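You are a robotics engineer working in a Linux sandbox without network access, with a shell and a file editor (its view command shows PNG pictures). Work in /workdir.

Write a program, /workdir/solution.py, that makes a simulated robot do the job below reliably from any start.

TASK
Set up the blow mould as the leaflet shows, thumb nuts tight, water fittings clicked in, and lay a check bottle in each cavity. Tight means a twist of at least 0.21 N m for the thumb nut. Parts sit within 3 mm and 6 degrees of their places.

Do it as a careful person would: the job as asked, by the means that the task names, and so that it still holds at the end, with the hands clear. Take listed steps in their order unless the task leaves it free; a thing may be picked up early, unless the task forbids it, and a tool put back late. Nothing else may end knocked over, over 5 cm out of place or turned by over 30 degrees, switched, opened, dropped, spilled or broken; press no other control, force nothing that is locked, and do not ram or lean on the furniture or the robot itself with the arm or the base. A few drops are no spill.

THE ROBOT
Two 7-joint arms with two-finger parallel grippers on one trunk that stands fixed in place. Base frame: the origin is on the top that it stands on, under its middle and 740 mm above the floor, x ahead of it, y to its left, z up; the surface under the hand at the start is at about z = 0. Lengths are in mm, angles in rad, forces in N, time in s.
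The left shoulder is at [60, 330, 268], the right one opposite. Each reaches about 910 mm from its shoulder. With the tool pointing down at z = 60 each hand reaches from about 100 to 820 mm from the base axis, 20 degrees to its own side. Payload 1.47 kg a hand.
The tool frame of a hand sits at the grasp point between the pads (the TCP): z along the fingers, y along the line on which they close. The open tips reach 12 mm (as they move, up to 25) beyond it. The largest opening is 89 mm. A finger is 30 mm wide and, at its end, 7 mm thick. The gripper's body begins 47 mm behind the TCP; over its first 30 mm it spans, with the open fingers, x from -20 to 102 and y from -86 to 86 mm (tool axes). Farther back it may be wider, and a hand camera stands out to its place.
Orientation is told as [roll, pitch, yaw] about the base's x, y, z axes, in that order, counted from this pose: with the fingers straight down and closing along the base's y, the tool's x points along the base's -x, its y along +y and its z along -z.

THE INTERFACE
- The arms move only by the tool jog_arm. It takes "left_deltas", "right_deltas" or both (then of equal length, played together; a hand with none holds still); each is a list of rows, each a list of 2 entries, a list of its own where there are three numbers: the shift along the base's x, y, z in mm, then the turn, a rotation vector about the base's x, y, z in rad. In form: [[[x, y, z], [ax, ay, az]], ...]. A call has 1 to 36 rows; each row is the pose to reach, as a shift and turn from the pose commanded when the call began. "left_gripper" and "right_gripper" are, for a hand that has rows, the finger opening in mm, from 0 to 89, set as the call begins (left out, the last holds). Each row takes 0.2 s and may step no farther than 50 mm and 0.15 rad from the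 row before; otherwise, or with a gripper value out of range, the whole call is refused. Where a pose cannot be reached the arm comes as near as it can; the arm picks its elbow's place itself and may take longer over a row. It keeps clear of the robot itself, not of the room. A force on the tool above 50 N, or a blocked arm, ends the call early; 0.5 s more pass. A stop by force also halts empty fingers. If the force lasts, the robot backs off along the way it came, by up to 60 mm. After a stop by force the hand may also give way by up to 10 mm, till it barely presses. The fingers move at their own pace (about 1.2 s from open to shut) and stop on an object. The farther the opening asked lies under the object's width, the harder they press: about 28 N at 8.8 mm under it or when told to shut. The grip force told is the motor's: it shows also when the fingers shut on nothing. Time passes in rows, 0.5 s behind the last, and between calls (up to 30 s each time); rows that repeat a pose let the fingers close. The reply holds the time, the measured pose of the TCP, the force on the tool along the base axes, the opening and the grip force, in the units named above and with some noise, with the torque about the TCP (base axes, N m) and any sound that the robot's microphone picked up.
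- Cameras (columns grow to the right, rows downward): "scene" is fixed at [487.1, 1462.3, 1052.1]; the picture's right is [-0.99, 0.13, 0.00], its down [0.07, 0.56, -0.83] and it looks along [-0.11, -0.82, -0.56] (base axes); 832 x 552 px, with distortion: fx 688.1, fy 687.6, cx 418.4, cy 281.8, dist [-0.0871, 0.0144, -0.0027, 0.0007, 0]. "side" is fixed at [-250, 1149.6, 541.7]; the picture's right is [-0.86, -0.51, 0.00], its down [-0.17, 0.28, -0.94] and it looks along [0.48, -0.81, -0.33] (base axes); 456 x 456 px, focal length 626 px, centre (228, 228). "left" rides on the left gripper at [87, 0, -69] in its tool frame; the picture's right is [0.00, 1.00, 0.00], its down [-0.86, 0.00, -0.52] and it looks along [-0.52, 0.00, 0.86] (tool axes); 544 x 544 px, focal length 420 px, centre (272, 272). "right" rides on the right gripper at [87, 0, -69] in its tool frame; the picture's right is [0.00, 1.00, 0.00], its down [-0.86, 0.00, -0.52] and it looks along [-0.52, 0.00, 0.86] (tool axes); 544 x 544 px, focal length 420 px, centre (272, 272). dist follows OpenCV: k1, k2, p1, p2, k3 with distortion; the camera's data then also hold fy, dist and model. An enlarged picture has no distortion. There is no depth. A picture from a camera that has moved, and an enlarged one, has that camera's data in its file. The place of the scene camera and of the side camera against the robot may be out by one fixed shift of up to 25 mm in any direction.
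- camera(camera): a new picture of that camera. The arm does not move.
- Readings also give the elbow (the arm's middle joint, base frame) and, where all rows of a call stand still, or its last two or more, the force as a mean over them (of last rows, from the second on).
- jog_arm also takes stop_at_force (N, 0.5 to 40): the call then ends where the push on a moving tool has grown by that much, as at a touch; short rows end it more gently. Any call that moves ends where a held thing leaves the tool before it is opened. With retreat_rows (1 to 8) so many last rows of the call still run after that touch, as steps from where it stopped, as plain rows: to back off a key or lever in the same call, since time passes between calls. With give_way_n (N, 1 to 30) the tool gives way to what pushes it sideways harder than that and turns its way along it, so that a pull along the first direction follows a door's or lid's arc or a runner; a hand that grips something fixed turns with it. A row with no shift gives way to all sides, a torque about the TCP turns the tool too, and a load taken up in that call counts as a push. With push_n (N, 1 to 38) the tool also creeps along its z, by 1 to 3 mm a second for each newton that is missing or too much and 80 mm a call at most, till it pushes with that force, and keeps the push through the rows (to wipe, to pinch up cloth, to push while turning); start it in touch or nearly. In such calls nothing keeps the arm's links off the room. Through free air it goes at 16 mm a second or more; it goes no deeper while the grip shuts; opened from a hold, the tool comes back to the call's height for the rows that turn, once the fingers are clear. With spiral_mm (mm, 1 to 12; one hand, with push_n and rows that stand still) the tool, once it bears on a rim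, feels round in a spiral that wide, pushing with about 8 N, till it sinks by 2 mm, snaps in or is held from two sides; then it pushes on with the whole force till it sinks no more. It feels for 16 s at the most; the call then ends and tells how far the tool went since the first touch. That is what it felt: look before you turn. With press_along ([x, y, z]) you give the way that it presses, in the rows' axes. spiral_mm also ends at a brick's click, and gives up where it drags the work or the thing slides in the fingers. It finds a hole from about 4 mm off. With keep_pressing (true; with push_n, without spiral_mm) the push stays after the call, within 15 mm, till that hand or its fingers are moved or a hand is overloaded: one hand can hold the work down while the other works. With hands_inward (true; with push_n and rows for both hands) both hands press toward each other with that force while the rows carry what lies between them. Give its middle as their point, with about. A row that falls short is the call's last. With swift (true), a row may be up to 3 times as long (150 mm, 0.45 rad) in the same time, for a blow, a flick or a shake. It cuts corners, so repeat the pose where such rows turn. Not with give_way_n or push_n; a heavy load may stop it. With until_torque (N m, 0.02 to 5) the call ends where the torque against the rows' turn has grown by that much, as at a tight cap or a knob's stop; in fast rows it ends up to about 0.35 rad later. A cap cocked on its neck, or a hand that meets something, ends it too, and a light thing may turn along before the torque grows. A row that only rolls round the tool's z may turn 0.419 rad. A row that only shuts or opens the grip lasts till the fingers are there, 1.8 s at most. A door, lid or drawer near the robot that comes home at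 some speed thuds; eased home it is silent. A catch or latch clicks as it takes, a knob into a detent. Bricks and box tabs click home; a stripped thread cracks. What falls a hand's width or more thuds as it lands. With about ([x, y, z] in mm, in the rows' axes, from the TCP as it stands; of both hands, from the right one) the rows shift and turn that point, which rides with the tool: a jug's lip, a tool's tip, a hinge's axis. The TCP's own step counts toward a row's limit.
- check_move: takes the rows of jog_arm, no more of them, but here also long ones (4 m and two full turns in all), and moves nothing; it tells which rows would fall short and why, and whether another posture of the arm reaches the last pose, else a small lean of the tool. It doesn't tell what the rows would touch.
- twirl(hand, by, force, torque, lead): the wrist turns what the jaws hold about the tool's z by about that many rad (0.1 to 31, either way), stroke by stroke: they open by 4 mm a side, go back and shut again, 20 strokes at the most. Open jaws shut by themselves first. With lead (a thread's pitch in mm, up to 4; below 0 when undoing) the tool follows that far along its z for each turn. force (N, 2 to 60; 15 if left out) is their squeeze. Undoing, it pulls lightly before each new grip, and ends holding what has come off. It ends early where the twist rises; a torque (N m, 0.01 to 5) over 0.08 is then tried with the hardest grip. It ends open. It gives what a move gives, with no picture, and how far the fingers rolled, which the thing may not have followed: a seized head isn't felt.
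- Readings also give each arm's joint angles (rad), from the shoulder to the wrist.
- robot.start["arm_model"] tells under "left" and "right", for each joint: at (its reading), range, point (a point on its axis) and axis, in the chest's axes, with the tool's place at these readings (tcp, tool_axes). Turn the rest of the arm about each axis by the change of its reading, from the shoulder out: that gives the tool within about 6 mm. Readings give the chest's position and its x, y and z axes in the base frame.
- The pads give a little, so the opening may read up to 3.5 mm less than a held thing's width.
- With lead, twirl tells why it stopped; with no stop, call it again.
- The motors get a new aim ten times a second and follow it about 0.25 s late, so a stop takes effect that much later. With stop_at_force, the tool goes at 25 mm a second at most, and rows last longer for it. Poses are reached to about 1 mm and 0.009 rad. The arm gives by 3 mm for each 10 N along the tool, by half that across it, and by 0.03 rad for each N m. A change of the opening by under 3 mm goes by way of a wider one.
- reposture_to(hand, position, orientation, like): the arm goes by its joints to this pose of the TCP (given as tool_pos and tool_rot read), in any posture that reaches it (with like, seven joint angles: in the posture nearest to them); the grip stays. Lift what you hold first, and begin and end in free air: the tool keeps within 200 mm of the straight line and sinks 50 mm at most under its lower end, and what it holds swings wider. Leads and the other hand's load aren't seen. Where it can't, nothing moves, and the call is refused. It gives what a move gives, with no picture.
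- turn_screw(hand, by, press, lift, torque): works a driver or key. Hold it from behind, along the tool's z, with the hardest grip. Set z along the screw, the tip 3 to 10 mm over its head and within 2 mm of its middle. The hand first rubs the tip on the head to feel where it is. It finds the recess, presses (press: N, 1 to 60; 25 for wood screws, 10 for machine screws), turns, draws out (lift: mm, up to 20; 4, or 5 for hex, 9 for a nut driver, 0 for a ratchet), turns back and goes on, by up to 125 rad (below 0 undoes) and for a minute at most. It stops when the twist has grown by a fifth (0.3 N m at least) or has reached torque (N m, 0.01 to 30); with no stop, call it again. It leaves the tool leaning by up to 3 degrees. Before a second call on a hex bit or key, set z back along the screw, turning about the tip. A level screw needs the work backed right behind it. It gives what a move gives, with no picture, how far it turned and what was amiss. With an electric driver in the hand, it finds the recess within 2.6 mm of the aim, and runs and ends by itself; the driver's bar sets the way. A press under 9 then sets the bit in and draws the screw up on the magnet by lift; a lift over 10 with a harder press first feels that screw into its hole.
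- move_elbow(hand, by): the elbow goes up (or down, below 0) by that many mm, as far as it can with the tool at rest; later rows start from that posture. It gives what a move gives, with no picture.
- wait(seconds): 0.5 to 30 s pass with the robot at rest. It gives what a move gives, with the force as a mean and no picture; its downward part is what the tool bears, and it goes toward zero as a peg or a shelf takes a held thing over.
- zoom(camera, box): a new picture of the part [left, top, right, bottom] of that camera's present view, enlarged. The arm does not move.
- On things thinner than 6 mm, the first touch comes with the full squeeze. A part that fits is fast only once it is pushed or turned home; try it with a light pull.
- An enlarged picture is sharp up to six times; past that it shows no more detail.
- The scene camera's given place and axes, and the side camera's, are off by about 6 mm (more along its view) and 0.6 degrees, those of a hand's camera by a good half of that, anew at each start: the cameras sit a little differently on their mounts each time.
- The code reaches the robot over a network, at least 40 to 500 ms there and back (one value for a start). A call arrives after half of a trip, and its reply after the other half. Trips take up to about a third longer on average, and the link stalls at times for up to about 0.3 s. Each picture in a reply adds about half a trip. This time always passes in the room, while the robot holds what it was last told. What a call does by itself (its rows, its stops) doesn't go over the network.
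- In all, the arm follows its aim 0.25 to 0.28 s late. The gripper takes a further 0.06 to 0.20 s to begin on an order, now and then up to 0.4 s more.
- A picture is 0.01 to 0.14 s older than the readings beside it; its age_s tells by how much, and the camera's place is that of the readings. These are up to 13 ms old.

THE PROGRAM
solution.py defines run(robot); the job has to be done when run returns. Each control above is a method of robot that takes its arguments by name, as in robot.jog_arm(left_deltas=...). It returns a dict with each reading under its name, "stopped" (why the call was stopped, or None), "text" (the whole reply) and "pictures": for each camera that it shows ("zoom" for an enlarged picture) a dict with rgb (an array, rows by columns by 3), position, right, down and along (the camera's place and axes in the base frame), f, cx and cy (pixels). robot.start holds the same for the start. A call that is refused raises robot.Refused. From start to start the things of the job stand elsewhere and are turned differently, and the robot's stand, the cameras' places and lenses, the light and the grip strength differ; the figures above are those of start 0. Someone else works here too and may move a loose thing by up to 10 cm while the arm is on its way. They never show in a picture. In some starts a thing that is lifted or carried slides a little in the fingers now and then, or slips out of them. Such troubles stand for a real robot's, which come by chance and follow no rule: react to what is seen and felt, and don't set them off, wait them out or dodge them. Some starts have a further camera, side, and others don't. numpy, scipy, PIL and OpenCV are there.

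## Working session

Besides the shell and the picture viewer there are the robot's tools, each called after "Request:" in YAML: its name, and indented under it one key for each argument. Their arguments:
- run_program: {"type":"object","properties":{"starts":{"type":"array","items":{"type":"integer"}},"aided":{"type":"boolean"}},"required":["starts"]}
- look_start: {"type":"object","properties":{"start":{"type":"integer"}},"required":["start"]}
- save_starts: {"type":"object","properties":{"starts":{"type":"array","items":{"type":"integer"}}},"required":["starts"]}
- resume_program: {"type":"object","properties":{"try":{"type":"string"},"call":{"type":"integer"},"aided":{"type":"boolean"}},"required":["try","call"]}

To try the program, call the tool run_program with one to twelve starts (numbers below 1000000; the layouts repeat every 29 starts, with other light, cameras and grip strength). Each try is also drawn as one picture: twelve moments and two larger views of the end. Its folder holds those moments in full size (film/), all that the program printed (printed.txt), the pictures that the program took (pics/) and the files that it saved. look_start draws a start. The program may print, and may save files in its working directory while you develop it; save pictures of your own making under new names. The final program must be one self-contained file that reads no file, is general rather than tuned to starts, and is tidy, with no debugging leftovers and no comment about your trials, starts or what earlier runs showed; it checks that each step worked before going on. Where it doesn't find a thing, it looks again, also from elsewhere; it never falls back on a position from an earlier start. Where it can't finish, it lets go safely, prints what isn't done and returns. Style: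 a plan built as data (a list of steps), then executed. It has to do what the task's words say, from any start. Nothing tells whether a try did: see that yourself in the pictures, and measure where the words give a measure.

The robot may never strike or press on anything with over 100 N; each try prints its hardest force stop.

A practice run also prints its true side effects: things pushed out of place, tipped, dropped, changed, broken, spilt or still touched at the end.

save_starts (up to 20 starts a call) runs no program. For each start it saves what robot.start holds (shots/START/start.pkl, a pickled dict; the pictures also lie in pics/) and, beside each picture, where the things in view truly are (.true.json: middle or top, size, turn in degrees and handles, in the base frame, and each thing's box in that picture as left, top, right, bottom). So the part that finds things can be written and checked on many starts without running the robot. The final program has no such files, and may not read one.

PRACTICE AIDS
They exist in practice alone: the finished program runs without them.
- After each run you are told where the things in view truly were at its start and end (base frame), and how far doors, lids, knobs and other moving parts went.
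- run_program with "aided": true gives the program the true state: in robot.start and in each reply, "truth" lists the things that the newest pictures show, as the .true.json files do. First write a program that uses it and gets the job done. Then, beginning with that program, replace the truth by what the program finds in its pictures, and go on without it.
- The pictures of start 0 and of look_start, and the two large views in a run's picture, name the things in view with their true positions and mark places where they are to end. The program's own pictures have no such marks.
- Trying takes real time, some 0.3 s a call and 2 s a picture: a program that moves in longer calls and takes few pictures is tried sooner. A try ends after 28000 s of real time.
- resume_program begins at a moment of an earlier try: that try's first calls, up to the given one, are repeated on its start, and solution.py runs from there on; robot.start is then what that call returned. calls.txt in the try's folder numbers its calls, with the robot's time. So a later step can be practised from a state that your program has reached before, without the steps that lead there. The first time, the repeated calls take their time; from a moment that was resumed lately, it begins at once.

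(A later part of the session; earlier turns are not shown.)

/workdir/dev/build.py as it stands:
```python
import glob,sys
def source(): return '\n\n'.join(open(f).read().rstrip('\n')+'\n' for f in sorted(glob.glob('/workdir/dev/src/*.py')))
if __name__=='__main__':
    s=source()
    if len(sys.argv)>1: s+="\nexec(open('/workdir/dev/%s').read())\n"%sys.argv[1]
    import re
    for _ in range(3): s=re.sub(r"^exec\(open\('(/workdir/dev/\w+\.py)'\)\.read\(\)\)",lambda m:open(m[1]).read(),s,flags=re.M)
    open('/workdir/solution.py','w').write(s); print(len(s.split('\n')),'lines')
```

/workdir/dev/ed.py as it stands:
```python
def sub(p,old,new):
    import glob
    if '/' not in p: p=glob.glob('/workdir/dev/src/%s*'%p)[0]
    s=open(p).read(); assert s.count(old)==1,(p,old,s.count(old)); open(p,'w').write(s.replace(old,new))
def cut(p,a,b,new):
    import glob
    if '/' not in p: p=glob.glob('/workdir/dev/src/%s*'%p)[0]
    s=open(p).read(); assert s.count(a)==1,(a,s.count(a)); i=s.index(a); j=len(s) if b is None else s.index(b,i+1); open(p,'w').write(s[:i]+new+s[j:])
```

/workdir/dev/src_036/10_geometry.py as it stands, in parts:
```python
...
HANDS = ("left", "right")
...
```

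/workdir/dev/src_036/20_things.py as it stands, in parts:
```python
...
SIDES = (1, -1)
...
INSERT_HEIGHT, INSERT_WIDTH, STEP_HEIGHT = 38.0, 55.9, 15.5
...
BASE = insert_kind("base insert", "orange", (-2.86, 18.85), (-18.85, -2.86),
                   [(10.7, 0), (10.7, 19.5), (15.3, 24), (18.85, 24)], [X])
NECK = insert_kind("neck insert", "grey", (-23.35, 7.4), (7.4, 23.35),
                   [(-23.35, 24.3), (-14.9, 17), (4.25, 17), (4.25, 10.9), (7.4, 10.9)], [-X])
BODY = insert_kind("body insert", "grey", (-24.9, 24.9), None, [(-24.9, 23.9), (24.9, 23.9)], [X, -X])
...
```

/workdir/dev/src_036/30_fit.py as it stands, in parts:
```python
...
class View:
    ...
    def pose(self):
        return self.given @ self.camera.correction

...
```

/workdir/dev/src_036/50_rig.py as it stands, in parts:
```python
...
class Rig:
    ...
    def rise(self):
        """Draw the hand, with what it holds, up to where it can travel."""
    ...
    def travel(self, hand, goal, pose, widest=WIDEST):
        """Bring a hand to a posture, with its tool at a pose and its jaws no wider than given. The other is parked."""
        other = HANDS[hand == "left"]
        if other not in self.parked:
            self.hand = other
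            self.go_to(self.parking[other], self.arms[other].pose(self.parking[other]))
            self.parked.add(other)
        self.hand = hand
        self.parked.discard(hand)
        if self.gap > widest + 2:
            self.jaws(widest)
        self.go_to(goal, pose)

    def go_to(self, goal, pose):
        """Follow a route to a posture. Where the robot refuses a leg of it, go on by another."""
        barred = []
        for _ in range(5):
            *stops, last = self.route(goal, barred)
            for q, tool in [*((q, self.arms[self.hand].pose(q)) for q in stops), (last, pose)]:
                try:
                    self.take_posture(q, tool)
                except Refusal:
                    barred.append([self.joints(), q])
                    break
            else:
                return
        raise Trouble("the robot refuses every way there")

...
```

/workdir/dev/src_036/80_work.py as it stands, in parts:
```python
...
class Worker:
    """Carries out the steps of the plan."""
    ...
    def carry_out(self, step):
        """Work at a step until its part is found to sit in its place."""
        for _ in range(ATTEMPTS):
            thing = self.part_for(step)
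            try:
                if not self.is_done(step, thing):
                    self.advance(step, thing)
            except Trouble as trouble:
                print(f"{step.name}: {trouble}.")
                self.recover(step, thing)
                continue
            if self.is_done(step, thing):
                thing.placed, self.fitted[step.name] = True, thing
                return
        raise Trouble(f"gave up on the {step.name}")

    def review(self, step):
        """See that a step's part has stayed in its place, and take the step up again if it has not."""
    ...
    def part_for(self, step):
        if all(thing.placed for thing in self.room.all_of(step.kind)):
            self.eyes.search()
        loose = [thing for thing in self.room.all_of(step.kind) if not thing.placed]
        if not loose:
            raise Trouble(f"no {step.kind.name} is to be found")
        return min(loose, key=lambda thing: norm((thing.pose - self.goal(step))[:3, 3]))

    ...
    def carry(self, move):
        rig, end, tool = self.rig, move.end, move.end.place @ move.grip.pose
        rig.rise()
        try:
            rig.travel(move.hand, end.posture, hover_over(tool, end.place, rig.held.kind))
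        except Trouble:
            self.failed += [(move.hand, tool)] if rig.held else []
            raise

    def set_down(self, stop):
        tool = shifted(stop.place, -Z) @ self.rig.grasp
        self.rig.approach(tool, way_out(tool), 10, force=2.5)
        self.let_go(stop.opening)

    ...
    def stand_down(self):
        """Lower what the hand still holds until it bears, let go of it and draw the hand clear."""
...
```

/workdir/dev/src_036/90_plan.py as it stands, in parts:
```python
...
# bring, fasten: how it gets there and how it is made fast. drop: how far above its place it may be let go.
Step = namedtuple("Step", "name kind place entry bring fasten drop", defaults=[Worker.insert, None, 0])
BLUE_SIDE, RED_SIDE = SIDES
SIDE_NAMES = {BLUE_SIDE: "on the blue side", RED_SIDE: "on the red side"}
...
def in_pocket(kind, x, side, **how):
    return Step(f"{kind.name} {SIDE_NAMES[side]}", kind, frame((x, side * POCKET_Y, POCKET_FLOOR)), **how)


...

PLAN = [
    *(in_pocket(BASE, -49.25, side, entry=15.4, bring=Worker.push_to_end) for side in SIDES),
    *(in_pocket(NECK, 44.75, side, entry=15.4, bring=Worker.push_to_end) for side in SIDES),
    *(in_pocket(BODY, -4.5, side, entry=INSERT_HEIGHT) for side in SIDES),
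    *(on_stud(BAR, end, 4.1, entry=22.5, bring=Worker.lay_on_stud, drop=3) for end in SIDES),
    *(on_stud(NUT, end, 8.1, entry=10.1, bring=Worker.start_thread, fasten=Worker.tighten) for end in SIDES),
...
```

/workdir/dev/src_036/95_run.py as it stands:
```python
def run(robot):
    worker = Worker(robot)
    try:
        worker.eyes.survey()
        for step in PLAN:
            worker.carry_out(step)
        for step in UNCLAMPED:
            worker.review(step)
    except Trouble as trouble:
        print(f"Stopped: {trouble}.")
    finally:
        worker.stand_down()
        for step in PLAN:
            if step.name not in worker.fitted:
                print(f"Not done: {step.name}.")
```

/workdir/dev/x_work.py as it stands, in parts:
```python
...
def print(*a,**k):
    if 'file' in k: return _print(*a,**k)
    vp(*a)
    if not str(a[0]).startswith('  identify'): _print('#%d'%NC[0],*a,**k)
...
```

View /workdir/runs/036_start82/film.png

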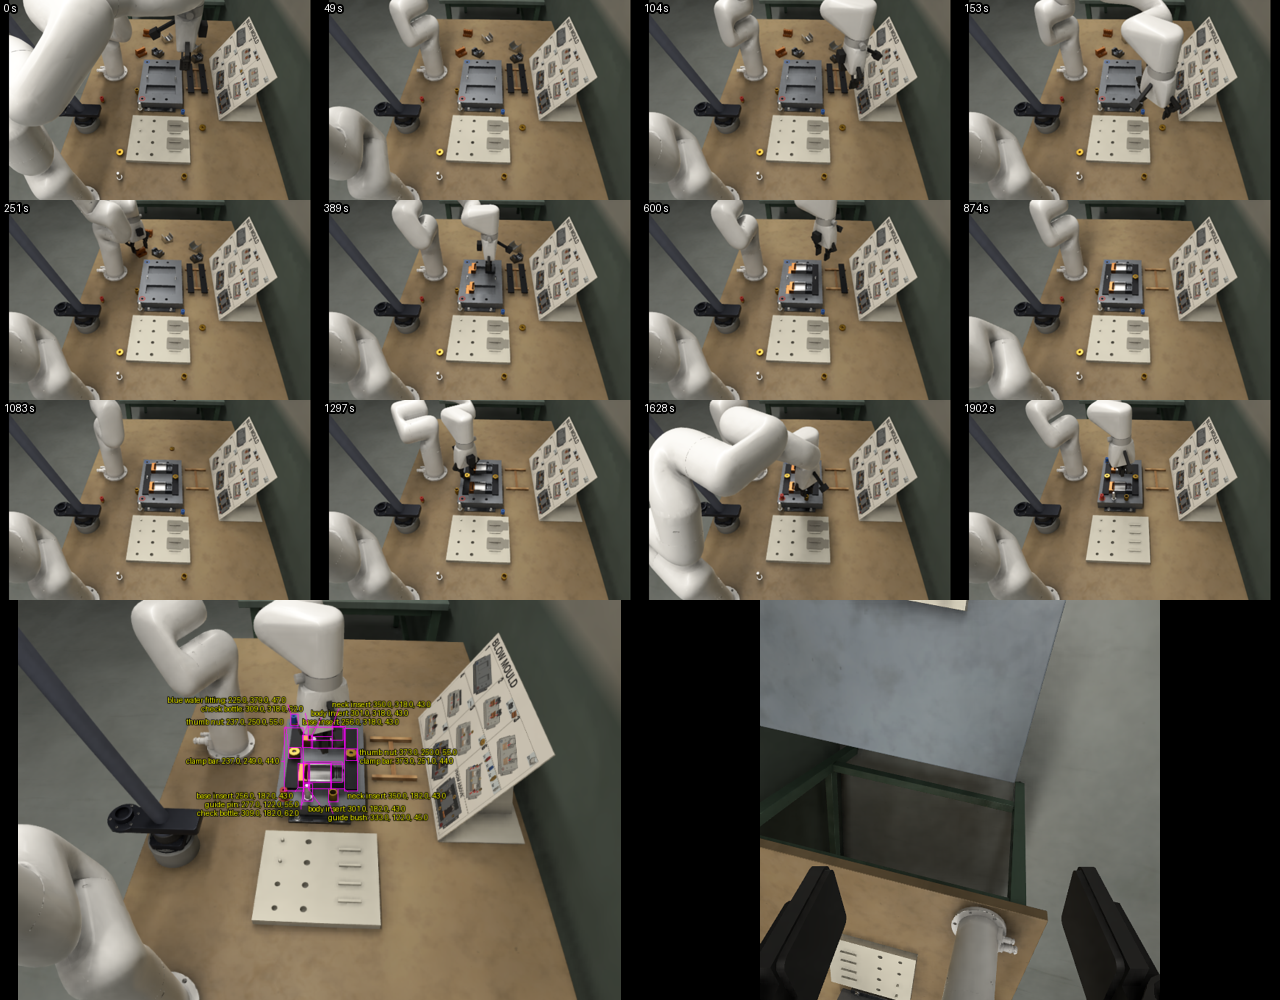

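```bash
cd /workdir && grep -n -i "thud" -B6 -A12 runs/036_start82/verbose.txt | cut -c1-230; echo ------; grep -n "not gripped squarely" -B12 -A14 runs/036_start81/verbose.txt | cut -c1-230; echo -----; grep -n "no clear way" -B10 -A14 runs/036_start73/verbose.txt | cut -c1-230; echo; echo -----; grep -n "does not get at" -B6 -A14 runs/036_start70/verbose.txt | cut -c1-230
```

```text
331-  sight v93 thumb nut shift [-1.03  0.1   0.  ] turn 0.000 merit 0.87
332-   #360 jog_a r [ -1.    0.1 -59. ] 12 {'stop_at_force': 4.0} -> [ 160.7 -130.9   46.3] E [0.4 0.4 0.5] F [-0.1  0.   0. ] gap 40.7 
333-   #361 jog_a r [-0.2 -0.2 -0.3] 1  -> [ 160.7 -130.9   46.2] E [0.6 0.6 0.7] F [ 0.3 -0.4  0.9] gap 40.7 
334-   #362 jog_a r [  0.   0. -16.] 7 {'stop_at_force': 4.0} -> [ 160.1 -130.5   29.7] E [0.  1.  0.2] F [0.  1.1 0.4] gap 40.7 
335-   #363 jog_a r [0. 0. 0.] 1 {'right_gripper': 0.0} -> [ 160.1 -130.8   29.9] E [0.  0.7 0.4] F [0.3 0.  0.1] gap 27.8 right_mean force: [-0.05, -0.26, 0.24]
336-   #364 jog_a r [ 0. -0. 75.] 15 {'stop_at_force': 15} -> [ 160.4 -131.4  105.3] E [0.3 0.1 0.8] F [-0.9  0.1 -0.4] gap 27.8 
337:   #365 repos r    -> [169.5  77.3 182.7] E [-0.1  0.4 -0.3] F [-0.9  0.6  0.2] gap 0.0 heard: thud | stopped (right hand): the held thing left the tool; the commanded pose is now the measured one
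338-thumb nut on the near stud: the thumb nut slipped out of the fingers.
339-   #366 repos r    -> [169.9  77.2 183.1] E [-72.9  19.  -37.8] F [0.3 0.3 0.9] gap 0.0 stopped (right hand): the held thing left the tool; the commanded pose is now the measured one
340-   #367 repos r    -> [221.6  21.6 221.5] E [-0.8 -1.3  0.6] F [ 0.6  0.2 -1.3] gap 0.0 
341-   #368 jog_a r [0. 0. 0.] 1 {'right_gripper': 89.0} -> [222.5  22.5 221.1] E [ 0.1 -0.4  0.2] F [ 0.5  0.3 -0.4] gap 88.9 right_mean force: [-0.1, 0.13, 0.06]
342-   #370 repos r    -> [186.6 154.3 220.3] E [-0.5 -0.4 -0.6] F [0.  0.8 0.2] gap 88.9 
343-  identify#17 ['nut'] [167.  79.  16.] -> None 2.3s
344-   #372 repos r    -> [194.1 142.5 245.2] E [ 0.2 -0.5 -0.3] F [ 0.5 -0.1  0.2] gap 88.9 
345-   #373 repos r    -> [ 90.4  99.2 220.8] E [-0.1  0.2 -0.1] F [0.2 0.8 0.6] gap 88.9 
346-  identify#18 ['nut'] [167.  79.  16.] -> None 2.1s
347-   #375 repos r    -> [238.6   9.  345.9] E [-0.3  0.4  0.1] F [-0.7 -0.5 -0.8] gap 88.9 
348-   #377 repos r    -> [239.1 147.9 346.7] E [ 0.2 -0.7  0.9] F [ 0.1 -0.1  0. ] gap 88.9 
349-   #379 repos r    -> [115.8  82.3 220.5] E [0.5 0.4 0.5] F [ 0.4  0.7 -0.7] gap 88.9 
------
163-   #192 jog_a r [0. 0. 0.] 1 {'right_gripper': 89.0} -> [359.2 -46.6 180.4] E [-0.1 -0.4  0.7] F [-1.  -0.2 -0.3] gap 89.0 right_mean force: [0.19, 0.19, 0.08]
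164-  measure v59 neck insert off [ 0.42  0.39 -0.03] turn 0.009 merit 0.81 
165-== STEP neck insert on the red side call 193 real 461
166- move neck insert [220. 105.  19.] w56 right c1.1(0.9 0.1 0.1) tilt 0->0 open 14 tip [-8.  0. 21.] end [ 350. -218.   25.] 1s
167-   #194 jog_a r [0. 0. 0.] 1 {'right_gripper': 69.9} -> [359.2 -46.6 180.3] E [-0.1 -0.4  0.6] F [0.1 0.3 0.8] gap 69.7 right_mean force: [0.2, 0.02, 0.01]
168-   #195 repos r    -> [215.9  98.8 117.4] E [-0.7  0.5 -0.2] F [-0.2  1.2 -0.1] gap 69.7 
169-  sight v60 neck insert shift [-0.01 -0.41  0.  ] turn 0.002 merit 0.84
170-   #198 jog_a r [  0.   -0.4 -59. ] 12 {'stop_at_force': 4.0} -> [215.7  98.   59.1] E [-0.9  0.1  0.4] F [0.  1.4 0. ] gap 69.7 
171-   #199 jog_a r [ 0.5 -0.1 -0.3] 1  -> [216.8  98.   58.9] E [-0.3  0.1  0.5] F [-0.3  0.2  0.3] gap 69.7 
172-   #200 jog_a r [ -0.   0. -16.] 7 {'stop_at_force': 4.0} -> [217.1  98.1  42.6] E [0.  0.2 0.2] F [ 0.1 -0.9 -0.3] gap 69.7 
173-   #201 jog_a r [0. 0. 0.] 1 {'right_gripper': 0.0} -> [217.4  98.   42.4] E [0.3 0.1 0. ] F [-0.8 -0.3 -0.2] gap 0.0 right_mean force: [0.21, -0.01, -0.02]
174-   #202 jog_a r [0. 0. 0.] 1 {'right_gripper': 69.9} -> [217.4  98.   42.3] E [ 0.3  0.1 -0.1] F [ 0.2 -0.6 -0.2] gap 69.7 right_mean force: [-0.21, -0.07, 0.01]
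175:neck insert on the red side: the neck insert was not gripped squarely.
176-   #203 jog_a r [ 0.  -0.  51.3] 11 {'stop_at_force': 15} -> [217.   97.8  94.2] E [-0.1 -0.1  0.6] F [-0.1 -0.7  0.4] gap 69.7 
177-   #204 repos r    -> [276.4 161.3 221.4] E [0.6 0.5 0. ] F [ 0.9  0.  -0.3] gap 69.7 
178-   #205 jog_a r [0. 0. 0.] 1 {'right_gripper': 89.0} -> [276.1 161.3 221.4] E [0.3 0.5 0. ] F [-1.1  0.   0.4] gap 89.0 right_mean force: [0.33, 0.19, -0.05]
179-   #207 repos r    -> [143.9 125.5 222. ] E [-0.1  0.   0.6] F [-0.1 -0.1 -0.6] gap 89.0 
180-  identify#16 ['neck'] [220. 105.  17.] -> None 5.9s
181-   #209 repos r    -> [240.7  29.1 221.2] E [ 0.2  0.1 -0.2] F [-0.3  0.8 -0.9] gap 89.0 
182-  identify#17 ['neck'] [220. 105.  17.] -> None 5.1s
183-   #211 repos r    -> [259.1  35.5 346. ] E [0.2 0.4 0.2] F [ 0.2 -0.1 -1. ] gap 89.0 
184-   #213 repos r    -> [258.8 175.3 346.2] E [-0.1  0.2  0.4] F [ 0.7 -0.4  0.3] gap 89.0 
185-   #215 repos r    -> [203.5 141.6 220.4] E [-0.   0.2  0.4] F [ 0.2 -0.1  0.1] gap 89.0 
186-   #217 repos r    -> [335.9 177.2 220.3] E [0.5 0.4 0.3] F [ 0.2 -0.5 -0.5] gap 89.0 
187-  identify#18 ['neck'] [280. 121.  15.] -> neck insert [278.2 121.8  19. ] tilt 0 merit 0.81 0.8s
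188- move neck insert [278. 122.  19.] w56 right c1.1(0.9 0.0 0.2) tilt 0->0 open 14 tip [-8.  0. 21.] end [ 350. -218.   25.] 1s
189-   #219 jog_a r [0. 0. 0.] 1 {'right_gripper': 69.9} -> [335.9 176.9 220.1] E [0.5 0.1 0.1] F [-0.5  0.1  0.3] gap 69.7 right_mean force: [0.01, -0.05, 0.04]
-----
390- move blue water fitting [   1. -168.   18.] w17 right c2.9(1.1 1.0 0.9) tilt 15->15 open 14 tip [ 2.  0. 18.] end [225. 128.  29.] 5s
391-   #419 jog_a r [0. 0. 0.] 1 {'right_gripper': 31.0} -> [247.4  36.4 191.2] E [ 0.5  0.  -0. ] F [-0.5 -0.2  0.2] gap 30.7 right_mean force: [-0.04, -0.01, 0.07]
392-   #420 repos r    -> [ 108.2 -164.9  227.5] E [-0.1  0.4  0.3] F [-0.2 -0.5  0.6] gap 30.7 
393-   #421 repos r    -> [  -1.4 -165.1  117.2] E [0.3 0.2 0. ] F [-0.6  0.2  0.7] gap 30.7 
394-  sight v104 blue water fitting shift [0.39 0.54 0.  ] turn 0.000 merit 0.90
395-   #424 jog_a r [  0.4   0.5 -59. ] 12 {'stop_at_force': 4.0} -> [  -1.  -165.4   58.5] E [ 0.3 -0.6  0.3] F [ 0.2  0.1 -0.4] gap 30.7 
396-   #425 jog_a r [-0.2  0.4 -0.2] 1  -> [  -1.4 -164.3   58.1] E [0.  0.1 0.1] F [-0.2 -0.4 -0.4] gap 30.7 
397-   #426 jog_a r [ -0.   0. -16.] 7 {'stop_at_force': 4.0} -> [  -1.3 -165.1   42.4] E [ 0.1 -0.7  0.4] F [-0.1  0.3  0.4] gap 30.7 
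398-   #427 jog_a r [0. 0. 0.] 1 {'right_gripper': 0.0} -> [  -1.3 -165.2   42.4] E [ 0.1 -0.8  0.4] F [-0.8  0.6  0.8] gap 17.0 right_mean force: [-0.06, -0.15, -0.03]
399-   #428 jog_a r [ 0.  0. 75.] 15 {'stop_at_force': 15} -> [  -1.1 -164.8  117.7] E [ 0.3 -0.4  0.7] F [0.3 0.1 0. ] gap 17.0 
400:blue water fitting on the blue side: the arm finds no clear way.
401-   #429 repos r    -> [  -1.1 -164.8  117.5] E [-0.   0.2  0.1] F [-0.8  0.3 -0.6] gap 17.0 
402-   #430 jog_a r [ -0.  -0. -66.] 14 {'stop_at_force': 2.5} -> [  -0.9 -165.3   50.9] E [ 0.2 -0.3 -0.5] F [-0.7  0.   0.2] gap 17.0 
403-   #431 jog_a r [-0.1  0.2  0.3] 1  -> [  -0.9 -165.1   52.1] E [ 0.3 -0.3  0.4] F [ 0.1  0.3 -0.9] gap 17.0 
404-   #432 jog_a r [ -0.   0. -10.] 5 {'stop_at_force': 2.5} -> [  -1.4 -164.9   42.3] E [-0.2 -0.1  0.6] F [-0.3  0.1  0.7] gap 17.0 stopped in row 5 (right hand): touch
405-   #433 jog_a r [0. 0. 0.] 1 {'right_gripper': 31.0} -> [  -1.4 -164.9   42.3] E [-0.2 -0.1 -0. ] F [1.6 0.2 0.1] gap 30.2 right_mean force: [-0.11, -0.01, 0.05]
406-   #434 jog_a r [ 0.   0.  60.6] 13 {'stop_at_force': 15} -> [  -0.5 -164.7  102.8] E [ 0.7  0.1 -0.1] F [ 0.2 -0.3  0.3] gap 30.9 
407-   #435 repos r    -> [ -74.5 -147.4  221.9] E [ 0.4 -0.1  0.3] F [-0.8  0.  -0.2] gap 30.3 
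408-   #436 jog_a r [0. 0. 0.] 1 {'right_gripper': 89.0} -> [ -74.5 -147.3  221.6] E [0.4 0.  0. ] F [-0.2 -0.1  0.4] gap 88.2 right_mean force: [0.01, 0.1, 0.11]
409-   #438 repos r    -> [  36.3 -147.9  331.3] E [ 0.2 -0.2  0.4] F [ 0.3 -0.2  0.1] gap 88.2 
410-   #439 repos r    -> [  77.5 -147.4  280.9] E [ 0.1 -0.1 -0.7] F [-0.1 -0.1 -0.1] gap 88.2 
411-   #440 repos r    -> [  77.9 -147.2  221.7] E [0.5 0.1 0.1] F [ 0.5 -0.5 -0.2] gap 88.2 
412-  identify#21 ['blue'] [   1. -168.   17.] -> blue water fitting [   1.8 -167.4   18. ] tilt 0 merit 0.90 0.3s
413- move blue water fitting [   2. -167.   18.] w17 right c3.5(1.1 1.0 1.4) tilt 15->15 open 14 tip [ 2.  0. 18.] end [225. 128.  29.] 4s
414-   #442 jog_a r [0. 0. 0.] 1 {'right_gripper': 31.0} -> [  78. -147.  222.] E [0.6 0.3 0.4] F [ 0.2 -0.5  0.3] gap 31.1 right_mean force: [-0.07, -0.09, -0.02]

-----
302-  measure v86 clamp bar off [ 1.63 -0.48  0.14] turn 0.003 merit 0.92 
303-== STEP thumb nut on the far stud call 326 real 816
304- move thumb nut [ 435. -163.   12.] w27 left c6.5(2.6 2.3 1.6) tilt 8->60 open 9 tip [-10.   0.  17.] end [400. 139.   0.] 4s
305-   #327 jog_a l [0. 0. 0.] 1 {'left_gripper': 36.4} -> [ 262.5 -123.8  180.8] E [-0.4 -0.2  0.6] F [-0.3 -0.4 -0.1] gap 36.5 left_mean force: [-0.01, -0.05, -0.11]
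306-   #328 repos l    -> [ 424.7 -162.9  111. ] E [0.5 0.5 0.4] F [ 0.2 -0.3  0.3] gap 36.5 
307-  sight v87 thumb nut shift [ 7.96 -0.79  0.  ] turn 0.039 merit 0.53
308:thumb nut on the far stud: the hand does not get at the thumb nut.
309-   #330 repos l    -> [ 366.5 -144.1  216.7] E [-0.1 -0.3  0.1] F [-0.1 -0.1 -0.3] gap 36.5 
310-   #331 jog_a l [0. 0. 0.] 1 {'left_gripper': 89.0} -> [ 366.7 -144.1  216.3] E [ 0.1 -0.3 -0.3] F [-0.1 -0.3 -0.3] gap 89.0 left_mean force: [-0.12, 0.07, -0.01]
311-   #333 repos l    -> [ 518.8 -144.1  216.1] E [-0.1 -0.3 -0.5] F [ 0.   0.7 -0.2] gap 89.0 
312-  identify#18 ['nut'] [ 443. -164.   12.] -> thumb nut [ 443.6 -163.7    7. ] tilt 0 merit 0.77 0.3s
313- move thumb nut [ 444. -164.    7.] w27 right c2.6(1.8 0.3 0.2) tilt 0->0 open 9 tip [0. 0. 5.] end [ 373. -150.   48.] 0s
314-   #335 repos l    -> [606.6 436.1 482. ] E [ 1.3 -1.5 -0.7] F [ 1.1  0.3 -0.6] gap 89.0 
315-   #336 repos l    -> [119.7 830.8 409.3] E [ 2.6 -0.7 -0.1] F [ 1.  -0.4  0.5] gap 89.0 
316-   #337 jog_a r [0. 0. 0.] 1 {'right_gripper': 36.4} -> [ 117.1 -831.7  409.5] E [-0.1 -0.3  0.2] F [0.5 0.7 0.5] gap 35.8 right_mean force: [0.08, -0.08, 0.23]
317-   #338 repos r    -> [ 496.  -565.7  309.7] E [-0.9 -0.6 -0.2] F [ 0.5  0.  -0.2] gap 35.8 
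318-   #339 repos r    -> [ 444.1 -164.5  104.9] E [ 0.5 -0.8  0.1] F [-0.1 -0.8  0.4] gap 35.8 
319-  sight v90 thumb nut shift [ 0.81 -0.02  0.  ] turn 0.000 merit 0.76
320-   #342 jog_a r [  0.8  -0.  -59. ] 12 {'stop_at_force': 4.0} -> [ 444.2 -163.7   45.4] E [-0.2  0.  -0.4] F [-0.1 -0.2 -0.1] gap 35.8 
321-   #343 jog_a r [  0.   0. -16.] 7 {'stop_at_force': 4.0} -> [ 444.3 -163.1   29.7] E [-0.1  0.6 -0.1] F [-0.3 -0.2  0.3] gap 35.8 
322-   #344 jog_a r [0. 0. 0.] 1 {'right_gripper': 0.0} -> [ 443.8 -163.1   29.8] E [-0.6  0.6  0. ] F [0.3 0.8 0.4] gap 25.5 right_mean force: [-0.18, 0.24, 0.26]
```

```bash
cd /workdir && grep -h -A1 REFUSED runs/036_start{58,70,86,73}/verbose.txt | cut -c1-260 | head -40; for r in runs/036_*; do echo $r; grep "measure" $r/verbose.txt | grep -E "red water|thumb nut" | cut -c1-110; done; grep -h "feel " runs/036_*/verbose.txt | awk '{print $2,$4}' | sort | uniq -c | tr '\n' ';'
```

```text
   REFUSED reposture_to left from [ 1.38 -0.2   0.03  1.7   0.    1.5  -0.42] [ 129.8 -103.7  433.4] to [ 1.53  0.06 -0.    1.99 -0.    1.09 -2.4 ] [  79.26 -154.85  219.97] gap 88.6 held None it found no way there; nothing moved
   #69 repos l    -> [ 103.9 -107.2  433.3] E [ 0.   0.1 -0.2] F [-0.3 -0.6 -0.3] gap 88.6 
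   REFUSED reposture_to left from [ 1.46 -0.2   0.01  1.71  0.    1.49 -1.41] [ 103.9 -107.2  433.3] to [ 1.53  0.06 -0.    1.99 -0.    1.09 -2.4 ] [  79.26 -154.85  219.97] gap 88.6 held None it found no way there; nothing moved
   #70 repos l    -> [  91.  -108.3  433.6] E [0.  0.1 0.1] F [-0.6  0.7 -0.2] gap 88.6 
   REFUSED reposture_to left from [ 1.5  -0.2   0.    1.7   0.    1.5  -1.91] [  91.  -108.3  433.6] to [ 1.53  0.06 -0.    1.99 -0.    1.09 -2.4 ] [  79.26 -154.85  219.97] gap 88.6 held None it found no way there; nothing moved
   #71 repos l    -> [  79.2 -154.9  329.8] E [-0.1 -0.1 -0.2] F [-0.4  0.1  0.2] gap 88.6 
   REFUSED reposture_to left from [ 1.51  0.02  0.02  1.73 -0.    1.4  -2.39] [  79.2 -154.9  329.8] to [ 1.53  0.06 -0.    1.99 -0.    1.09 -2.4 ] [  79.26 -154.85  219.97] gap 88.6 held None it found no way there; nothing moved
   #72 repos l    -> [ 93.3 -44.8 439.2] E [0.3 0.6 0. ] F [ 0.1  0.5 -0.1] gap 88.6 
   REFUSED reposture_to left from [ 1.47 -0.28  0.01  1.72  0.    1.7  -2.44] [ 93.3 -44.8 439.2] to [ 1.53  0.06 -0.    1.99 -0.    1.09 -2.4 ] [  79.26 -154.85  219.97] gap 88.6 held None it found no way there; nothing moved
   #73 repos l    -> [118.5 -45.3 464.3] E [ 0.5 -0.4  0. ] F [0.1 0.1 0.6] gap 88.6 
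--
   REFUSED reposture_to right from [ 1.19  0.48  0.04  1.44  0.18  0.98 -0.69] [258.2 304.8 238.1] to [ 1.4   0.29  0.    1.7  -0.    1.16  0.1 ] [151.99 216.9  219.97] gap 88.8 held None it found no way there; nothing moved
   #98 repos r    -> [220.7 131.4 330.2] E [-0.7 -0.2  0.2] F [ 0.4 -0.4  0.1] gap 88.8 
   REFUSED reposture_to right from [ 1.25  0.03 -0.01  1.72  0.    1.4  -0.08] [220.7 131.4 330.2] to [ 1.4   0.29  0.    1.7  -0.    1.16  0.1 ] [151.99 216.9  219.97] gap 88.8 held None it found no way there; nothing moved
   #99 repos r    -> [151.2 216.7 329.7] E [-0.8 -0.2 -0.3] F [ 0.3 -0.7 -0.4] gap 88.8 
   REFUSED reposture_to right from [ 1.34  0.28  0.08  1.4  -0.02  1.47  0.11] [151.2 216.7 329.7] to [ 1.4   0.29  0.    1.7  -0.    1.16  0.1 ] [151.99 216.9  219.97] gap 88.8 held None it found no way there; nothing moved
   #100 repos r    -> [150.9 216.9 389.9] E [-0.3  0.1  0.2] F [1.1 1.2 0.3] gap 88.8 
   REFUSED reposture_to right from [ 1.34  0.33  0.09  1.15 -0.03  1.66  0.11] [150.9 216.9 389.9] to [ 1.4   0.29  0.    1.7  -0.    1.16  0.1 ] [151.99 216.9  219.97] gap 88.8 held None it found no way there; nothing moved
   #101 repos r    -> [219.8 131.  499.9] E [-0.1  0.1  0.1] F [ 0.3  0.4 -1.4] gap 88.8 
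   REFUSED reposture_to right from [ 1.2   0.28  0.05  0.87 -0.01  1.99 -0.07] [219.8 131.  499.9] to [ 1.4   0.29  0.    1.7  -0.    1.16  0.1 ] [151.99 216.9  219.97] gap 88.8 held None it found no way there; nothing moved
   #102 repos r    -> [187.4 196.4 220. ] E [ 0.1 -0.1  0. ] F [0.  1.  0.7] gap 88.8 
--
   REFUSED reposture_to left from [ 1.3   0.54 -0.01  1.33  0.01  1.28  2.6 ] [ 229.6 -267.6  220.1] to [ 1.36  0.62 -0.    1.26 -0.02  0.97  0.05] [ 213.48 -359.44  234.05] gap 88.7 held None it found no way there; nothing moved
   #55 repos l    -> [ 289.7 -266.9  279.8] E [0.1 0.2 0.2] F [0.1 1.4 0. ] gap 88.7 
   REFUSED reposture_to left from [ 1.22  0.64 -0.02  1.    0.02  1.51  2.5 ] [ 289.7 -266.9  279.8] to [ 1.36  0.62 -0.    1.26 -0.02  0.97  0.05] [ 213.48 -359.44  234.05] gap 88.7 held None it found no way there; nothing moved
   #56 repos l    -> [ 313.4 -266.   304.3] E [-0.6  0.6  0.6] F [-0.3  0.1 -0.1] gap 88.7 
   REFUSED reposture_to left from [ 1.18  0.74 -0.03  0.76  0.02  1.65  2.47] [ 313.4 -266.   304.3] to [ 1.36  0.62 -0.    1.26 -0.02  0.97  0.05] [ 213.48 -359.44  234.05] gap 88.7 held None it found no way there; nothing moved
   #57 repos l    -> [ 272.8 -359.6  293.9] E [-0.7 -0.2 -0.1] F [0.1 0.5 0.4] gap 88.7 
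   REFUSED reposture_to left from [ 1.25  0.7   0.03  0.94 -0.02  1.2  -0.03] [ 272.8 -359.6  293.9] to [ 1.36  0.62 -0.    1.26 -0.02  0.97  0.05] [ 213.48 -359.44  234.05] gap 88.7 held None it found no way there; nothing moved
   #58 repos l    -> [ 297.9 -359.7  319.4] E [-0.5 -0.3 -0.1] F [0.3 0.  0.6] gap 88.7 
   REFUSED reposture_to left from [ 1.22  0.82  0.04  0.67 -0.01  1.35 -0.07] [ 297.9 -359.7  319.4] to [ 1.36  0.62 -0.    1.26 -0.02  0.97  0.05] [ 213.48 -359.44  234.05] gap 88.7 held None it found no way there; nothing moved
   #59 repos l    -> [ 197.9 -354.9  234.3] E [-0.2  0.4  0.3] F [ 0.4 -0.3 -0.2] gap 88.7 
--
   REFUSED reposture_to right from [ 0.21  0.79  1.49  2.15 -0.9   1.12 -1.56] [ 79.  134.2 118.2] to [ 0.48 -0.2   0.74  1.7   0.    1.5  -0.41] [199.5   95.56 409.17] gap 55.8 held neck insert it found no way there; nothing moved
   #243 repos r    -> [ 78.7 133.8 177.5] E [ 0.   0.1 -0.2] F [ 0.1  1.3 -5.9] gap 55.8 
runs/036_start58
  measure v104 thumb nut off [-0.22 -0.04  0.51] turn 0.020 merit 0.86 
  measure v113 thumb nut off [ 0.04 -0.12  0.33] turn 0.016 merit 0.90 
  measure v123 red water fitting off [ 0.24 -0.18  0.83] turn 0.009 merit 0.91 
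  measure v156 red water fitting off [-0.22  0.12  0.22] turn 0.005 merit 0.92 
runs/036_start60
  measure v90 thumb nut off [-0.19  0.05  0.12] turn 0.011 merit 0.91 
  measure v95 thumb nut off [ 0.15 -0.14 -0.55] turn 0.037 merit 0.84 
  measure v105 red water fitting off [0.36 0.04 0.32] turn 0.011 merit 0.92 
  measure v135 red water fitting off [ 0.05  0.28 -0.03] turn 0.006 merit 0.92 
runs/036_start70
  measure v94 thumb nut off [0.45 0.06 0.08] turn 0.052 merit 0.84 
  measure v99 thumb nut off [ 0.07  0.57 -0.09] turn 0.023 merit 0.85 
  measure v109 red water fitting off [0.56 0.21 0.18] turn 0.031 merit 0.85 
  measure v141 red water fitting off [ 0.11 -0.34  0.2 ] turn 0.034 merit 0.92 
runs/036_start71
  measure v93 thumb nut off [-0.23 -0.06  0.33] turn 0.008 merit 0.90 
  measure v98 thumb nut off [-0.13  0.11 -0.34] turn 0.023 merit 0.83 
  measure v108 red water fitting off [0.24 0.16 0.81] turn 0.019 merit 0.90 
  measure v142 red water fitting off [ 0.14 -0.04  0.29] turn 0.001 merit 0.91 
runs/036_start73
  measure v98 thumb nut off [0.1  0.28 0.25] turn 0.005 merit 0.87 
  measure v103 thumb nut off [-0.13  0.02 -0.34] turn 0.040 merit 0.85 
  measure v116 red water fitting off [-0.26 -0.01  0.34] turn 0.044 merit 0.90 
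  measure v146 red water fitting off [-0.35  0.3   0.6 ] turn 0.043 merit 0.91 
runs/036_start75
  measure v90 thumb nut off [-0.15  0.25  0.6 ] turn 0.032 merit 0.87 
  measure v99 thumb nut off [-0.15 -0.07  0.56] turn 0.013 merit 0.83 
  measure v109 red water fitting off [-0.04  0.03  0.8 ] turn 0.012 merit 0.90 
  measure v139 red water fitting off [-0.1   0.03  0.58] turn 0.007 merit 0.91 
runs/036_start78
  measure v90 thumb nut off [-0.3   0.31  0.85] turn 0.005 merit 0.87 
  measure v95 thumb nut off [ 0.21 -0.01  0.24] turn 0.032 merit 0.87 
  measure v105 red water fitting off [0.04 0.1  0.82] turn 0.016 merit 0.92 
  measure v135 red water fitting off [0.27 0.09 0.79] turn 0.015 merit 0.91 
runs/036_start81
  measure v104 thumb nut off [-0.14  0.25 -0.02] turn 0.016 merit 0.89 
  measure v113 thumb nut off [ 0.07  0.02 -0.04] turn 0.006 merit 0.85 
  measure v123 red water fitting off [0.21 0.2  0.76] turn 0.022 merit 0.91 
  measure v153 red water fitting off [0.55 0.13 0.65] turn 0.023 merit 0.91 
runs/036_start82
  measure v92 thumb nut off [ 0.1  -0.02  0.54] turn 0.018 merit 0.90 
  measure v133 thumb nut off [0.34 0.06 0.32] turn 0.014 merit 0.85 
  measure v143 red water fitting off [-0.06 -0.2   1.11] turn 0.012 merit 0.90 
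  measure v173 red water fitting off [-0.02  0.18  0.96] turn 0.013 merit 0.87 
runs/036_start86
  measure v89 thumb nut off [-0.36  0.39  0.23] turn 0.009 merit 0.85 
  measure v94 thumb nut off [-0.04 -0.01  0.02] turn 0.004 merit 0.90 
  measure v104 red water fitting off [-0.04  0.29  0.34] turn 0.001 merit 0.93 
  measure v134 red water fitting off [ 0.04 -0.04  0.16] turn 0.003 merit 0.90 
     10 True -0.1;      5 True -0.2;      3 True -0.3;      1 True -0.4;      2 True -0.6;     10 True 0.0;      5 True 0.1;      4 True 0.2;
```

```bash
cd /workdir && cat > /tmp/e4.py <<'EOF'
exec(open('/workdir/dev/ed.py').read())
sub('50','''        other = HANDS[hand == "left"]
        if other not in self.parked:
            self.hand = other
            self.go_to(self.parking[other], self.arms[other].pose(self.parking[other]))
            self.parked.add(other)
        self.hand = hand
''','''        self.park(HANDS[hand == "left"])
        self.hand = hand
''')
sub('50','''    def go_to(self, goal, pose):
''','''    def park(self, hand):
        if hand not in self.parked:
            self.hand = hand
            self.go_to(self.parking[hand], self.arms[hand].pose(self.parking[hand]))
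            self.parked.add(hand)

    def go_to(self, goal, pose):
''')
sub('80','''            thing = self.part_for(step)
            try:
''','''            for neighbour in step.neighbours:
                self.review(neighbour)
            thing = self.part_for(step)
            try:
''')
sub('80','''            rig.rise()

    # ---- bringing a part onto its seat
''','''            rig.rise()

    def withdraw(self):
        """Let go, and take the hand well away from the work."""
        self.stand_down()
        with contextlib.suppress(Trouble):
            if not self.rig.is_gripping:
                self.rig.park(self.rig.hand)

    # ---- bringing a part onto its seat
''')
sub('90','''Step = namedtuple("Step", "name kind place entry bring fasten drop", defaults=[Worker.insert, None, 0])
''','''# neighbours: the earlier steps whose loose parts it must fit between, and which are checked again first.
Step = namedtuple("Step", "name kind place entry bring fasten drop neighbours", defaults=[Worker.insert, None, 0, ()])
''')
sub('90','''PLAN = [
    *(in_pocket(BASE, -49.25, side, entry=15.4, bring=Worker.push_to_end) for side in SIDES),
    *(in_pocket(NECK, 44.75, side, entry=15.4, bring=Worker.push_to_end) for side in SIDES),
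    *(in_pocket(BODY, -4.5, side, entry=INSERT_HEIGHT) for side in SIDES),
''','''BASES = [in_pocket(BASE, -49.25, side, entry=15.4, bring=Worker.push_to_end) for side in SIDES]
NECKS = [in_pocket(NECK, 44.75, side, entry=15.4, bring=Worker.push_to_end) for side in SIDES]
PLAN = [
    *BASES,
    *NECKS,
    *(in_pocket(BODY, -4.5, side, entry=INSERT_HEIGHT, neighbours=ends) for side, *ends in zip(SIDES, BASES, NECKS)),
''')
sub('95','worker.stand_down()','worker.withdraw()')
EOF
python3 /tmp/e4.py
cat > solution.py <<'EOF'
import numpy as np
def run(robot):
    h='left'
    def nuts(r): return [(t.get('centre'),t.get('turn'),t.get('turned')) for t in r.get('truth',[]) if t.get('name')=='thumb nut']
    r=robot.jog_arm(left_deltas=[[[0,0,0],[0,0,0]]],left_gripper=0); print('gap',r[h+'_finger_gap'],r[h+'_finger_force'])
    c=robot.camera(camera='scene'); print([t for t in c.get('truth',[]) if t.get('name')=='thumb nut'])
    y0=r[h+'_tool_rot'][2]
    for k in range(16):
        r=robot.jog_arm(left_deltas=[[[0,0,0],[0,0,-0.012]]]*4)
        print(k,'turn %.3f'%(r[h+'_tool_rot'][2]-y0),'torque',r[h+'_wrist_torque'][2],r['stopped'] or '')
        if abs(r[h+'_wrist_torque'][2])>0.42: break
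    c=robot.camera(camera='scene'); print([t for t in c.get('truth',[]) if t.get('name')=='thumb nut'])
EOF
sed -n 338,342p runs/036_start60/calls.txt
```

```text
338 710.8 s twirl
339 772.1 s twirl
340 795.4 s twirl
341 796.8 s jog_arm
342 798.4 s jog_arm
```

Request:
resume_program:
  try: "036_start60"
  call: 340
  aided: true

```text
start 60: the program ran to its end; ended at 821 s after 19 calls; force stops 0; side effects: mould nut1 is still touched; picture: runs/037_start60/film.png
truly, at the start (base frame, mm): base insert middle [322.0, 279.0, 19.0], turned 147.0 degrees; base insert middle [252.0, 139.0, 19.0], turned -29.0 degrees; body insert middle [406.0, 86.0, 19.0], turned -86.0 degrees; body insert middle [503.0, 69.0, 19.0], turned 45.0 degrees; neck insert middle [110.0, 147.0, 19.0], turned 44.0 degrees; neck insert middle [558.0, 252.0, 19.0], turned -63.0 degrees; clamp bar middle [456.0, -116.0, 16.0], turned -90.0 degrees; guide pin middle [498.0, -488.0, 28.0], turned -114.0 degrees; guide bush middle [345.0, -596.0, 18.0], turned -119.0 degrees; check bottle middle [383.0, -421.0, 42.0], turned -90.0 degrees; clamp bar middle [520.0, -116.0, 16.0], turned -90.0 degrees; guide pin middle [524.0, -364.0, 28.0], turned -123.0 degrees; guide bush middle [465.0, -357.0, 18.0], turned 110.0 degrees; check bottle middle [383.0, -501.0, 42.0], turned -90.0 degrees; thumb nut middle [198.0, -587.0, 7.0], turned -15.0 degrees; blue water fitting middle [399.0, -649.0, 18.0], turned 13.0 degrees
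truly, at the end (base frame, mm): base insert middle [257.0, -218.0, 43.0], turned -89.0 degrees; base insert middle [257.0, -82.0, 43.0], turned -91.0 degrees; body insert middle [301.0, -82.0, 43.0], turned 89.0 degrees; body insert middle [301.0, -218.0, 43.0], turned 91.0 degrees; neck insert middle [350.0, -82.0, 43.0], turned -90.0 degrees; neck insert middle [350.0, -218.0, 43.0], turned -90.0 degrees; clamp bar middle [372.0, -151.0, 44.0], turned -90.0 degrees; guide pin middle [498.0, -488.0, 28.0], turned -114.0 degrees; guide bush middle [345.0, -596.0, 18.0], turned -119.0 degrees; check bottle middle [383.0, -421.0, 42.0], turned -90.0 degrees; clamp bar middle [237.0, -149.0, 44.0], turned 88.0 degrees; guide pin middle [524.0, -364.0, 28.0], turned -123.0 degrees; guide bush middle [465.0, -357.0, 18.0], turned 110.0 degrees; check bottle middle [383.0, -501.0, 42.0], turned -90.0 degrees; thumb nut middle [198.0, -587.0, 7.0], turned -15.0 degrees; blue water fitting middle [399.0, -649.0, 18.0], turned 13.0 degrees
gap 26.3 28.5
[{'name': 'thumb nut', 'centre': [198.0, -587.0, 7.0], 'size': [28.0, 28.0, 14.0], 'yaw': -15.0, 'tilt': 0, 'foot_top_z': [0.0, 14.0]}]
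0 turn -0.001 torque 0.22 
1 turn -0.012 torque 0.28 
2 turn -0.024 torque 0.16 
3 turn -0.034 torque 0.39 
4 turn -0.047 torque 0.32 
5 turn -0.057 torque 0.32 
6 turn -0.075 torque 0.41 
7 turn -0.083 torque 0.37 
8 turn -0.097 torque 0.31 
9 turn -0.106 torque 0.31 
10 turn -0.125 torque 0.31 
11 turn -0.135 torque 0.35 
12 turn -0.146 torque 0.27 
13 turn -0.158 torque 0.16 
14 turn -0.167 torque 0.39 
15 turn -0.181 torque 0.31 
[{'name': 'thumb nut', 'centre': [198.0, -587.0, 7.0], 'size': [28.0, 28.0, 14.0], 'yaw': -15.0, 'tilt': 0, 'foot_top_z': [0.0, 14.0]}]
```

```bash
cd /workdir && cat > solution.py <<'EOF'
import numpy as np
def run(robot):
    h='left'
    def nut():
        c=robot.camera(camera='left'); return [(t['yaw'],t['centre'][2]) for t in c.get('truth',[]) if t.get('name')=='thumb nut' and t['centre'][2]>40]
    print('before',nut())
    r=robot.jog_arm(left_deltas=[[[0,0,0],[0,0,0]]],left_gripper=0); y0=r[h+'_tool_rot'][2]; print('gripped',nut(),r[h+'_wrist_torque'])
    for k,d in enumerate([.004]*6+[.012]*4+[.03]*6+[.08]*6):
        r=robot.jog_arm(left_deltas=[[[0,0,0],[0,0,-d]]]*3)
        print('hand %.1f'%np.degrees(r[h+'_tool_rot'][2]-y0),'T',r[h+'_wrist_torque'][2],'gap',r[h+'_finger_gap'],nut(),r['stopped'] or '','CRACK'*('crack' in r['text']))
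        if abs(r[h+'_wrist_torque'][2])>0.8: break
    robot.jog_arm(left_deltas=[[[0,0,0],[0,0,0]]],left_gripper=45); print('open',nut())
EOF
```

```text
(no output)
```

Request:
resume_program:
  try: "036_start60"
  call: 340
  aided: true

```text
start 60: the program ran to its end; ended at 831 s after 49 calls; force stops 0; side effects: none; picture: runs/038_start60/film.png
truly, at the start (base frame, mm): base insert middle [322.0, 279.0, 19.0], turned 147.0 degrees; base insert middle [252.0, 139.0, 19.0], turned -29.0 degrees; body insert middle [406.0, 86.0, 19.0], turned -86.0 degrees; body insert middle [503.0, 69.0, 19.0], turned 45.0 degrees; neck insert middle [110.0, 147.0, 19.0], turned 44.0 degrees; neck insert middle [558.0, 252.0, 19.0], turned -63.0 degrees; clamp bar middle [456.0, -116.0, 16.0], turned -90.0 degrees; guide pin middle [498.0, -488.0, 28.0], turned -114.0 degrees; guide bush middle [345.0, -596.0, 18.0], turned -119.0 degrees; check bottle middle [383.0, -421.0, 42.0], turned -90.0 degrees; clamp bar middle [520.0, -116.0, 16.0], turned -90.0 degrees; guide pin middle [524.0, -364.0, 28.0], turned -123.0 degrees; guide bush middle [465.0, -357.0, 18.0], turned 110.0 degrees; check bottle middle [383.0, -501.0, 42.0], turned -90.0 degrees; thumb nut middle [198.0, -587.0, 7.0], turned -15.0 degrees; blue water fitting middle [399.0, -649.0, 18.0], turned 13.0 degrees
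truly, at the end (base frame, mm): base insert middle [257.0, -218.0, 43.0], turned -89.0 degrees; base insert middle [257.0, -82.0, 43.0], turned -91.0 degrees; body insert middle [301.0, -82.0, 43.0], turned 89.0 degrees; body insert middle [301.0, -218.0, 43.0], turned 91.0 degrees; neck insert middle [350.0, -82.0, 43.0], turned -90.0 degrees; neck insert middle [350.0, -218.0, 43.0], turned -90.0 degrees; clamp bar middle [372.0, -151.0, 44.0], turned -90.0 degrees; guide pin middle [498.0, -488.0, 28.0], turned -114.0 degrees; guide bush middle [345.0, -596.0, 18.0], turned -119.0 degrees; check bottle middle [383.0, -421.0, 42.0], turned -90.0 degrees; clamp bar middle [237.0, -149.0, 44.0], turned 88.0 degrees; guide pin middle [524.0, -364.0, 28.0], turned -123.0 degrees; guide bush middle [465.0, -357.0, 18.0], turned 110.0 degrees; check bottle middle [383.0, -501.0, 42.0], turned -90.0 degrees; thumb nut middle [198.0, -587.0, 7.0], turned -15.0 degrees; blue water fitting middle [399.0, -649.0, 18.0], turned 13.0 degrees
before []
gripped [] [-0.14, -0.03, 0.02]
hand 0.1 T 0.08 gap 26.2 []  
hand -0.1 T 0.16 gap 26.2 []  
hand -0.2 T 0.24 gap 26.2 []  
hand -0.4 T 0.19 gap 26.2 []  
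hand -0.6 T 0.14 gap 26.2 []  
hand -0.7 T 0.21 gap 26.2 []  
hand -1.3 T 0.36 gap 26.2 []  
hand -1.9 T 0.32 gap 26.2 []  
hand -2.8 T 0.33 gap 26.4 []  
hand -3.4 T 0.41 gap 26.4 []  
hand -5.1 T 0.31 gap 26.4 []  
hand -7.0 T 0.3 gap 26.8 []  
hand -8.7 T 0.31 gap 26.8 []  
hand -10.2 T 0.23 gap 27.4 []  
hand -12.0 T 0.34 gap 27.4 []  
hand -14.2 T 0.26 gap 27.4 []  
hand -18.6 T 0.12 gap 27.4 []  
hand -23.1 T 0.17 gap 28.2 []  
hand -28.1 T 0.07 gap 28.2 []  
hand -32.5 T 0.01 gap 27.4 []  
hand -37.5 T -0.04 gap 27.3 []  
hand -42.1 T -0.11 gap 26.4 []  
open []
```

```bash
cd /workdir && python3 dev/build.py x_work.py; cat runs/0{28,29,34,35,36}_*/verbose.txt | grep " twirl " | grep -o "stopped.*" | sort | uniq -c; cat runs/0{28,29,34,35,36}_*/verbose.txt | grep " twirl " | grep "torque asked" | grep -o "strokes: [0-9]*" | sort | uniq -c; for r in runs/0{29,34,36}_*; do echo $(basename $r) $(grep " twirl " $r/verbose.txt | grep -o "rolled: [0-9.]* | strokes: [0-9]*" | sed 's/rolled: //; s/ | strokes: /\//' | tr '\n' ' '); done; grep -rl "finger_force" runs/036_start60 | head
```

```text
2447 lines
     66 stopped: the twist at the wrist rose to the torque asked for
      3 strokes: 2
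     27 strokes: 3
     36 strokes: 4
029_start0 15.533/6 15.708/6 4.765/4 18.5/7 15.708/6 1.117/3
029_start11 18.5/7 15.708/6 1.1/3 17.628/7 15.708/6 2.461/3
029_start12 16.057/6 15.708/6 4.311/4 16.232/6 15.708/6 3.683/4
029_start13 15.708/6 15.533/6 4.328/4 15.708/6 15.708/6 4.154/4
029_start25 16.93/6 15.708/6 2.583/3 15.533/6 16.406/6 4.311/4
029_start26 16.755/6 15.708/6 2.583/3 15.533/6 16.406/6 3.857/4
029_start7 17.977/7 15.708/6 2.147/3 16.232/6 15.708/6 5.027/4
029_start9 16.93/6 15.708/6 2.583/3 15.708/6 16.406/6 3.875/4
034_start1 15.533/6 15.708/6 4.747/4 15.533/6 15.708/6 4.747/4
034_start15
034_start16 16.232/6 15.708/6 3.875/4 18.326/7 15.359/6 1.763/3
034_start18 15.882/6 15.533/6 4.311/4 15.708/6 15.533/6 4.747/4
034_start19 15.533/6 15.708/6 4.311/4 18.675/7 15.708/6 1.484/3
034_start21 18.5/7 15.708/6 1.745/3 15.533/6 15.708/6 4.311/4
034_start22 16.406/6 15.708/6 3.211/4 16.057/6 15.708/6 3.875/4
034_start27 17.279/7 15.708/6 2.583/3 15.533/6 15.708/6 4.328/4
036_start58 18.151/7 15.882/6 1.484/3 17.104/6 15.533/6 2.583/3
036_start60 18.5/7 15.708/6 1.1/3 17.104/6 15.708/6 2.566/3
036_start70 17.279/7 15.708/6 2.583/3 16.581/6 15.708/6 3.194/4
036_start71 15.708/6 15.708/6 4.573/4 15.708/6 15.708/6 4.119/4
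036_start73 19.199/7 15.708/6 0.96/2 16.93/6 15.708/6 2.566/3
036_start75 16.232/6 15.533/6 3.875/4 16.93/6 15.708/6 2.583/3
036_start78 15.533/6 15.708/6 4.747/4 18.151/7 15.708/6 1.1/3
036_start81 17.802/7 15.708/6 2.147/3 15.708/6 16.232/6 3.857/4
036_start82 17.104/6 15.708/6 2.566/3 16.755/6 15.533/6 3.543/4
036_start86 18.5/7 15.708/6 1.1/3 18.5/7 15.708/6 0.942/2
runs/036_start60/solution.py
```

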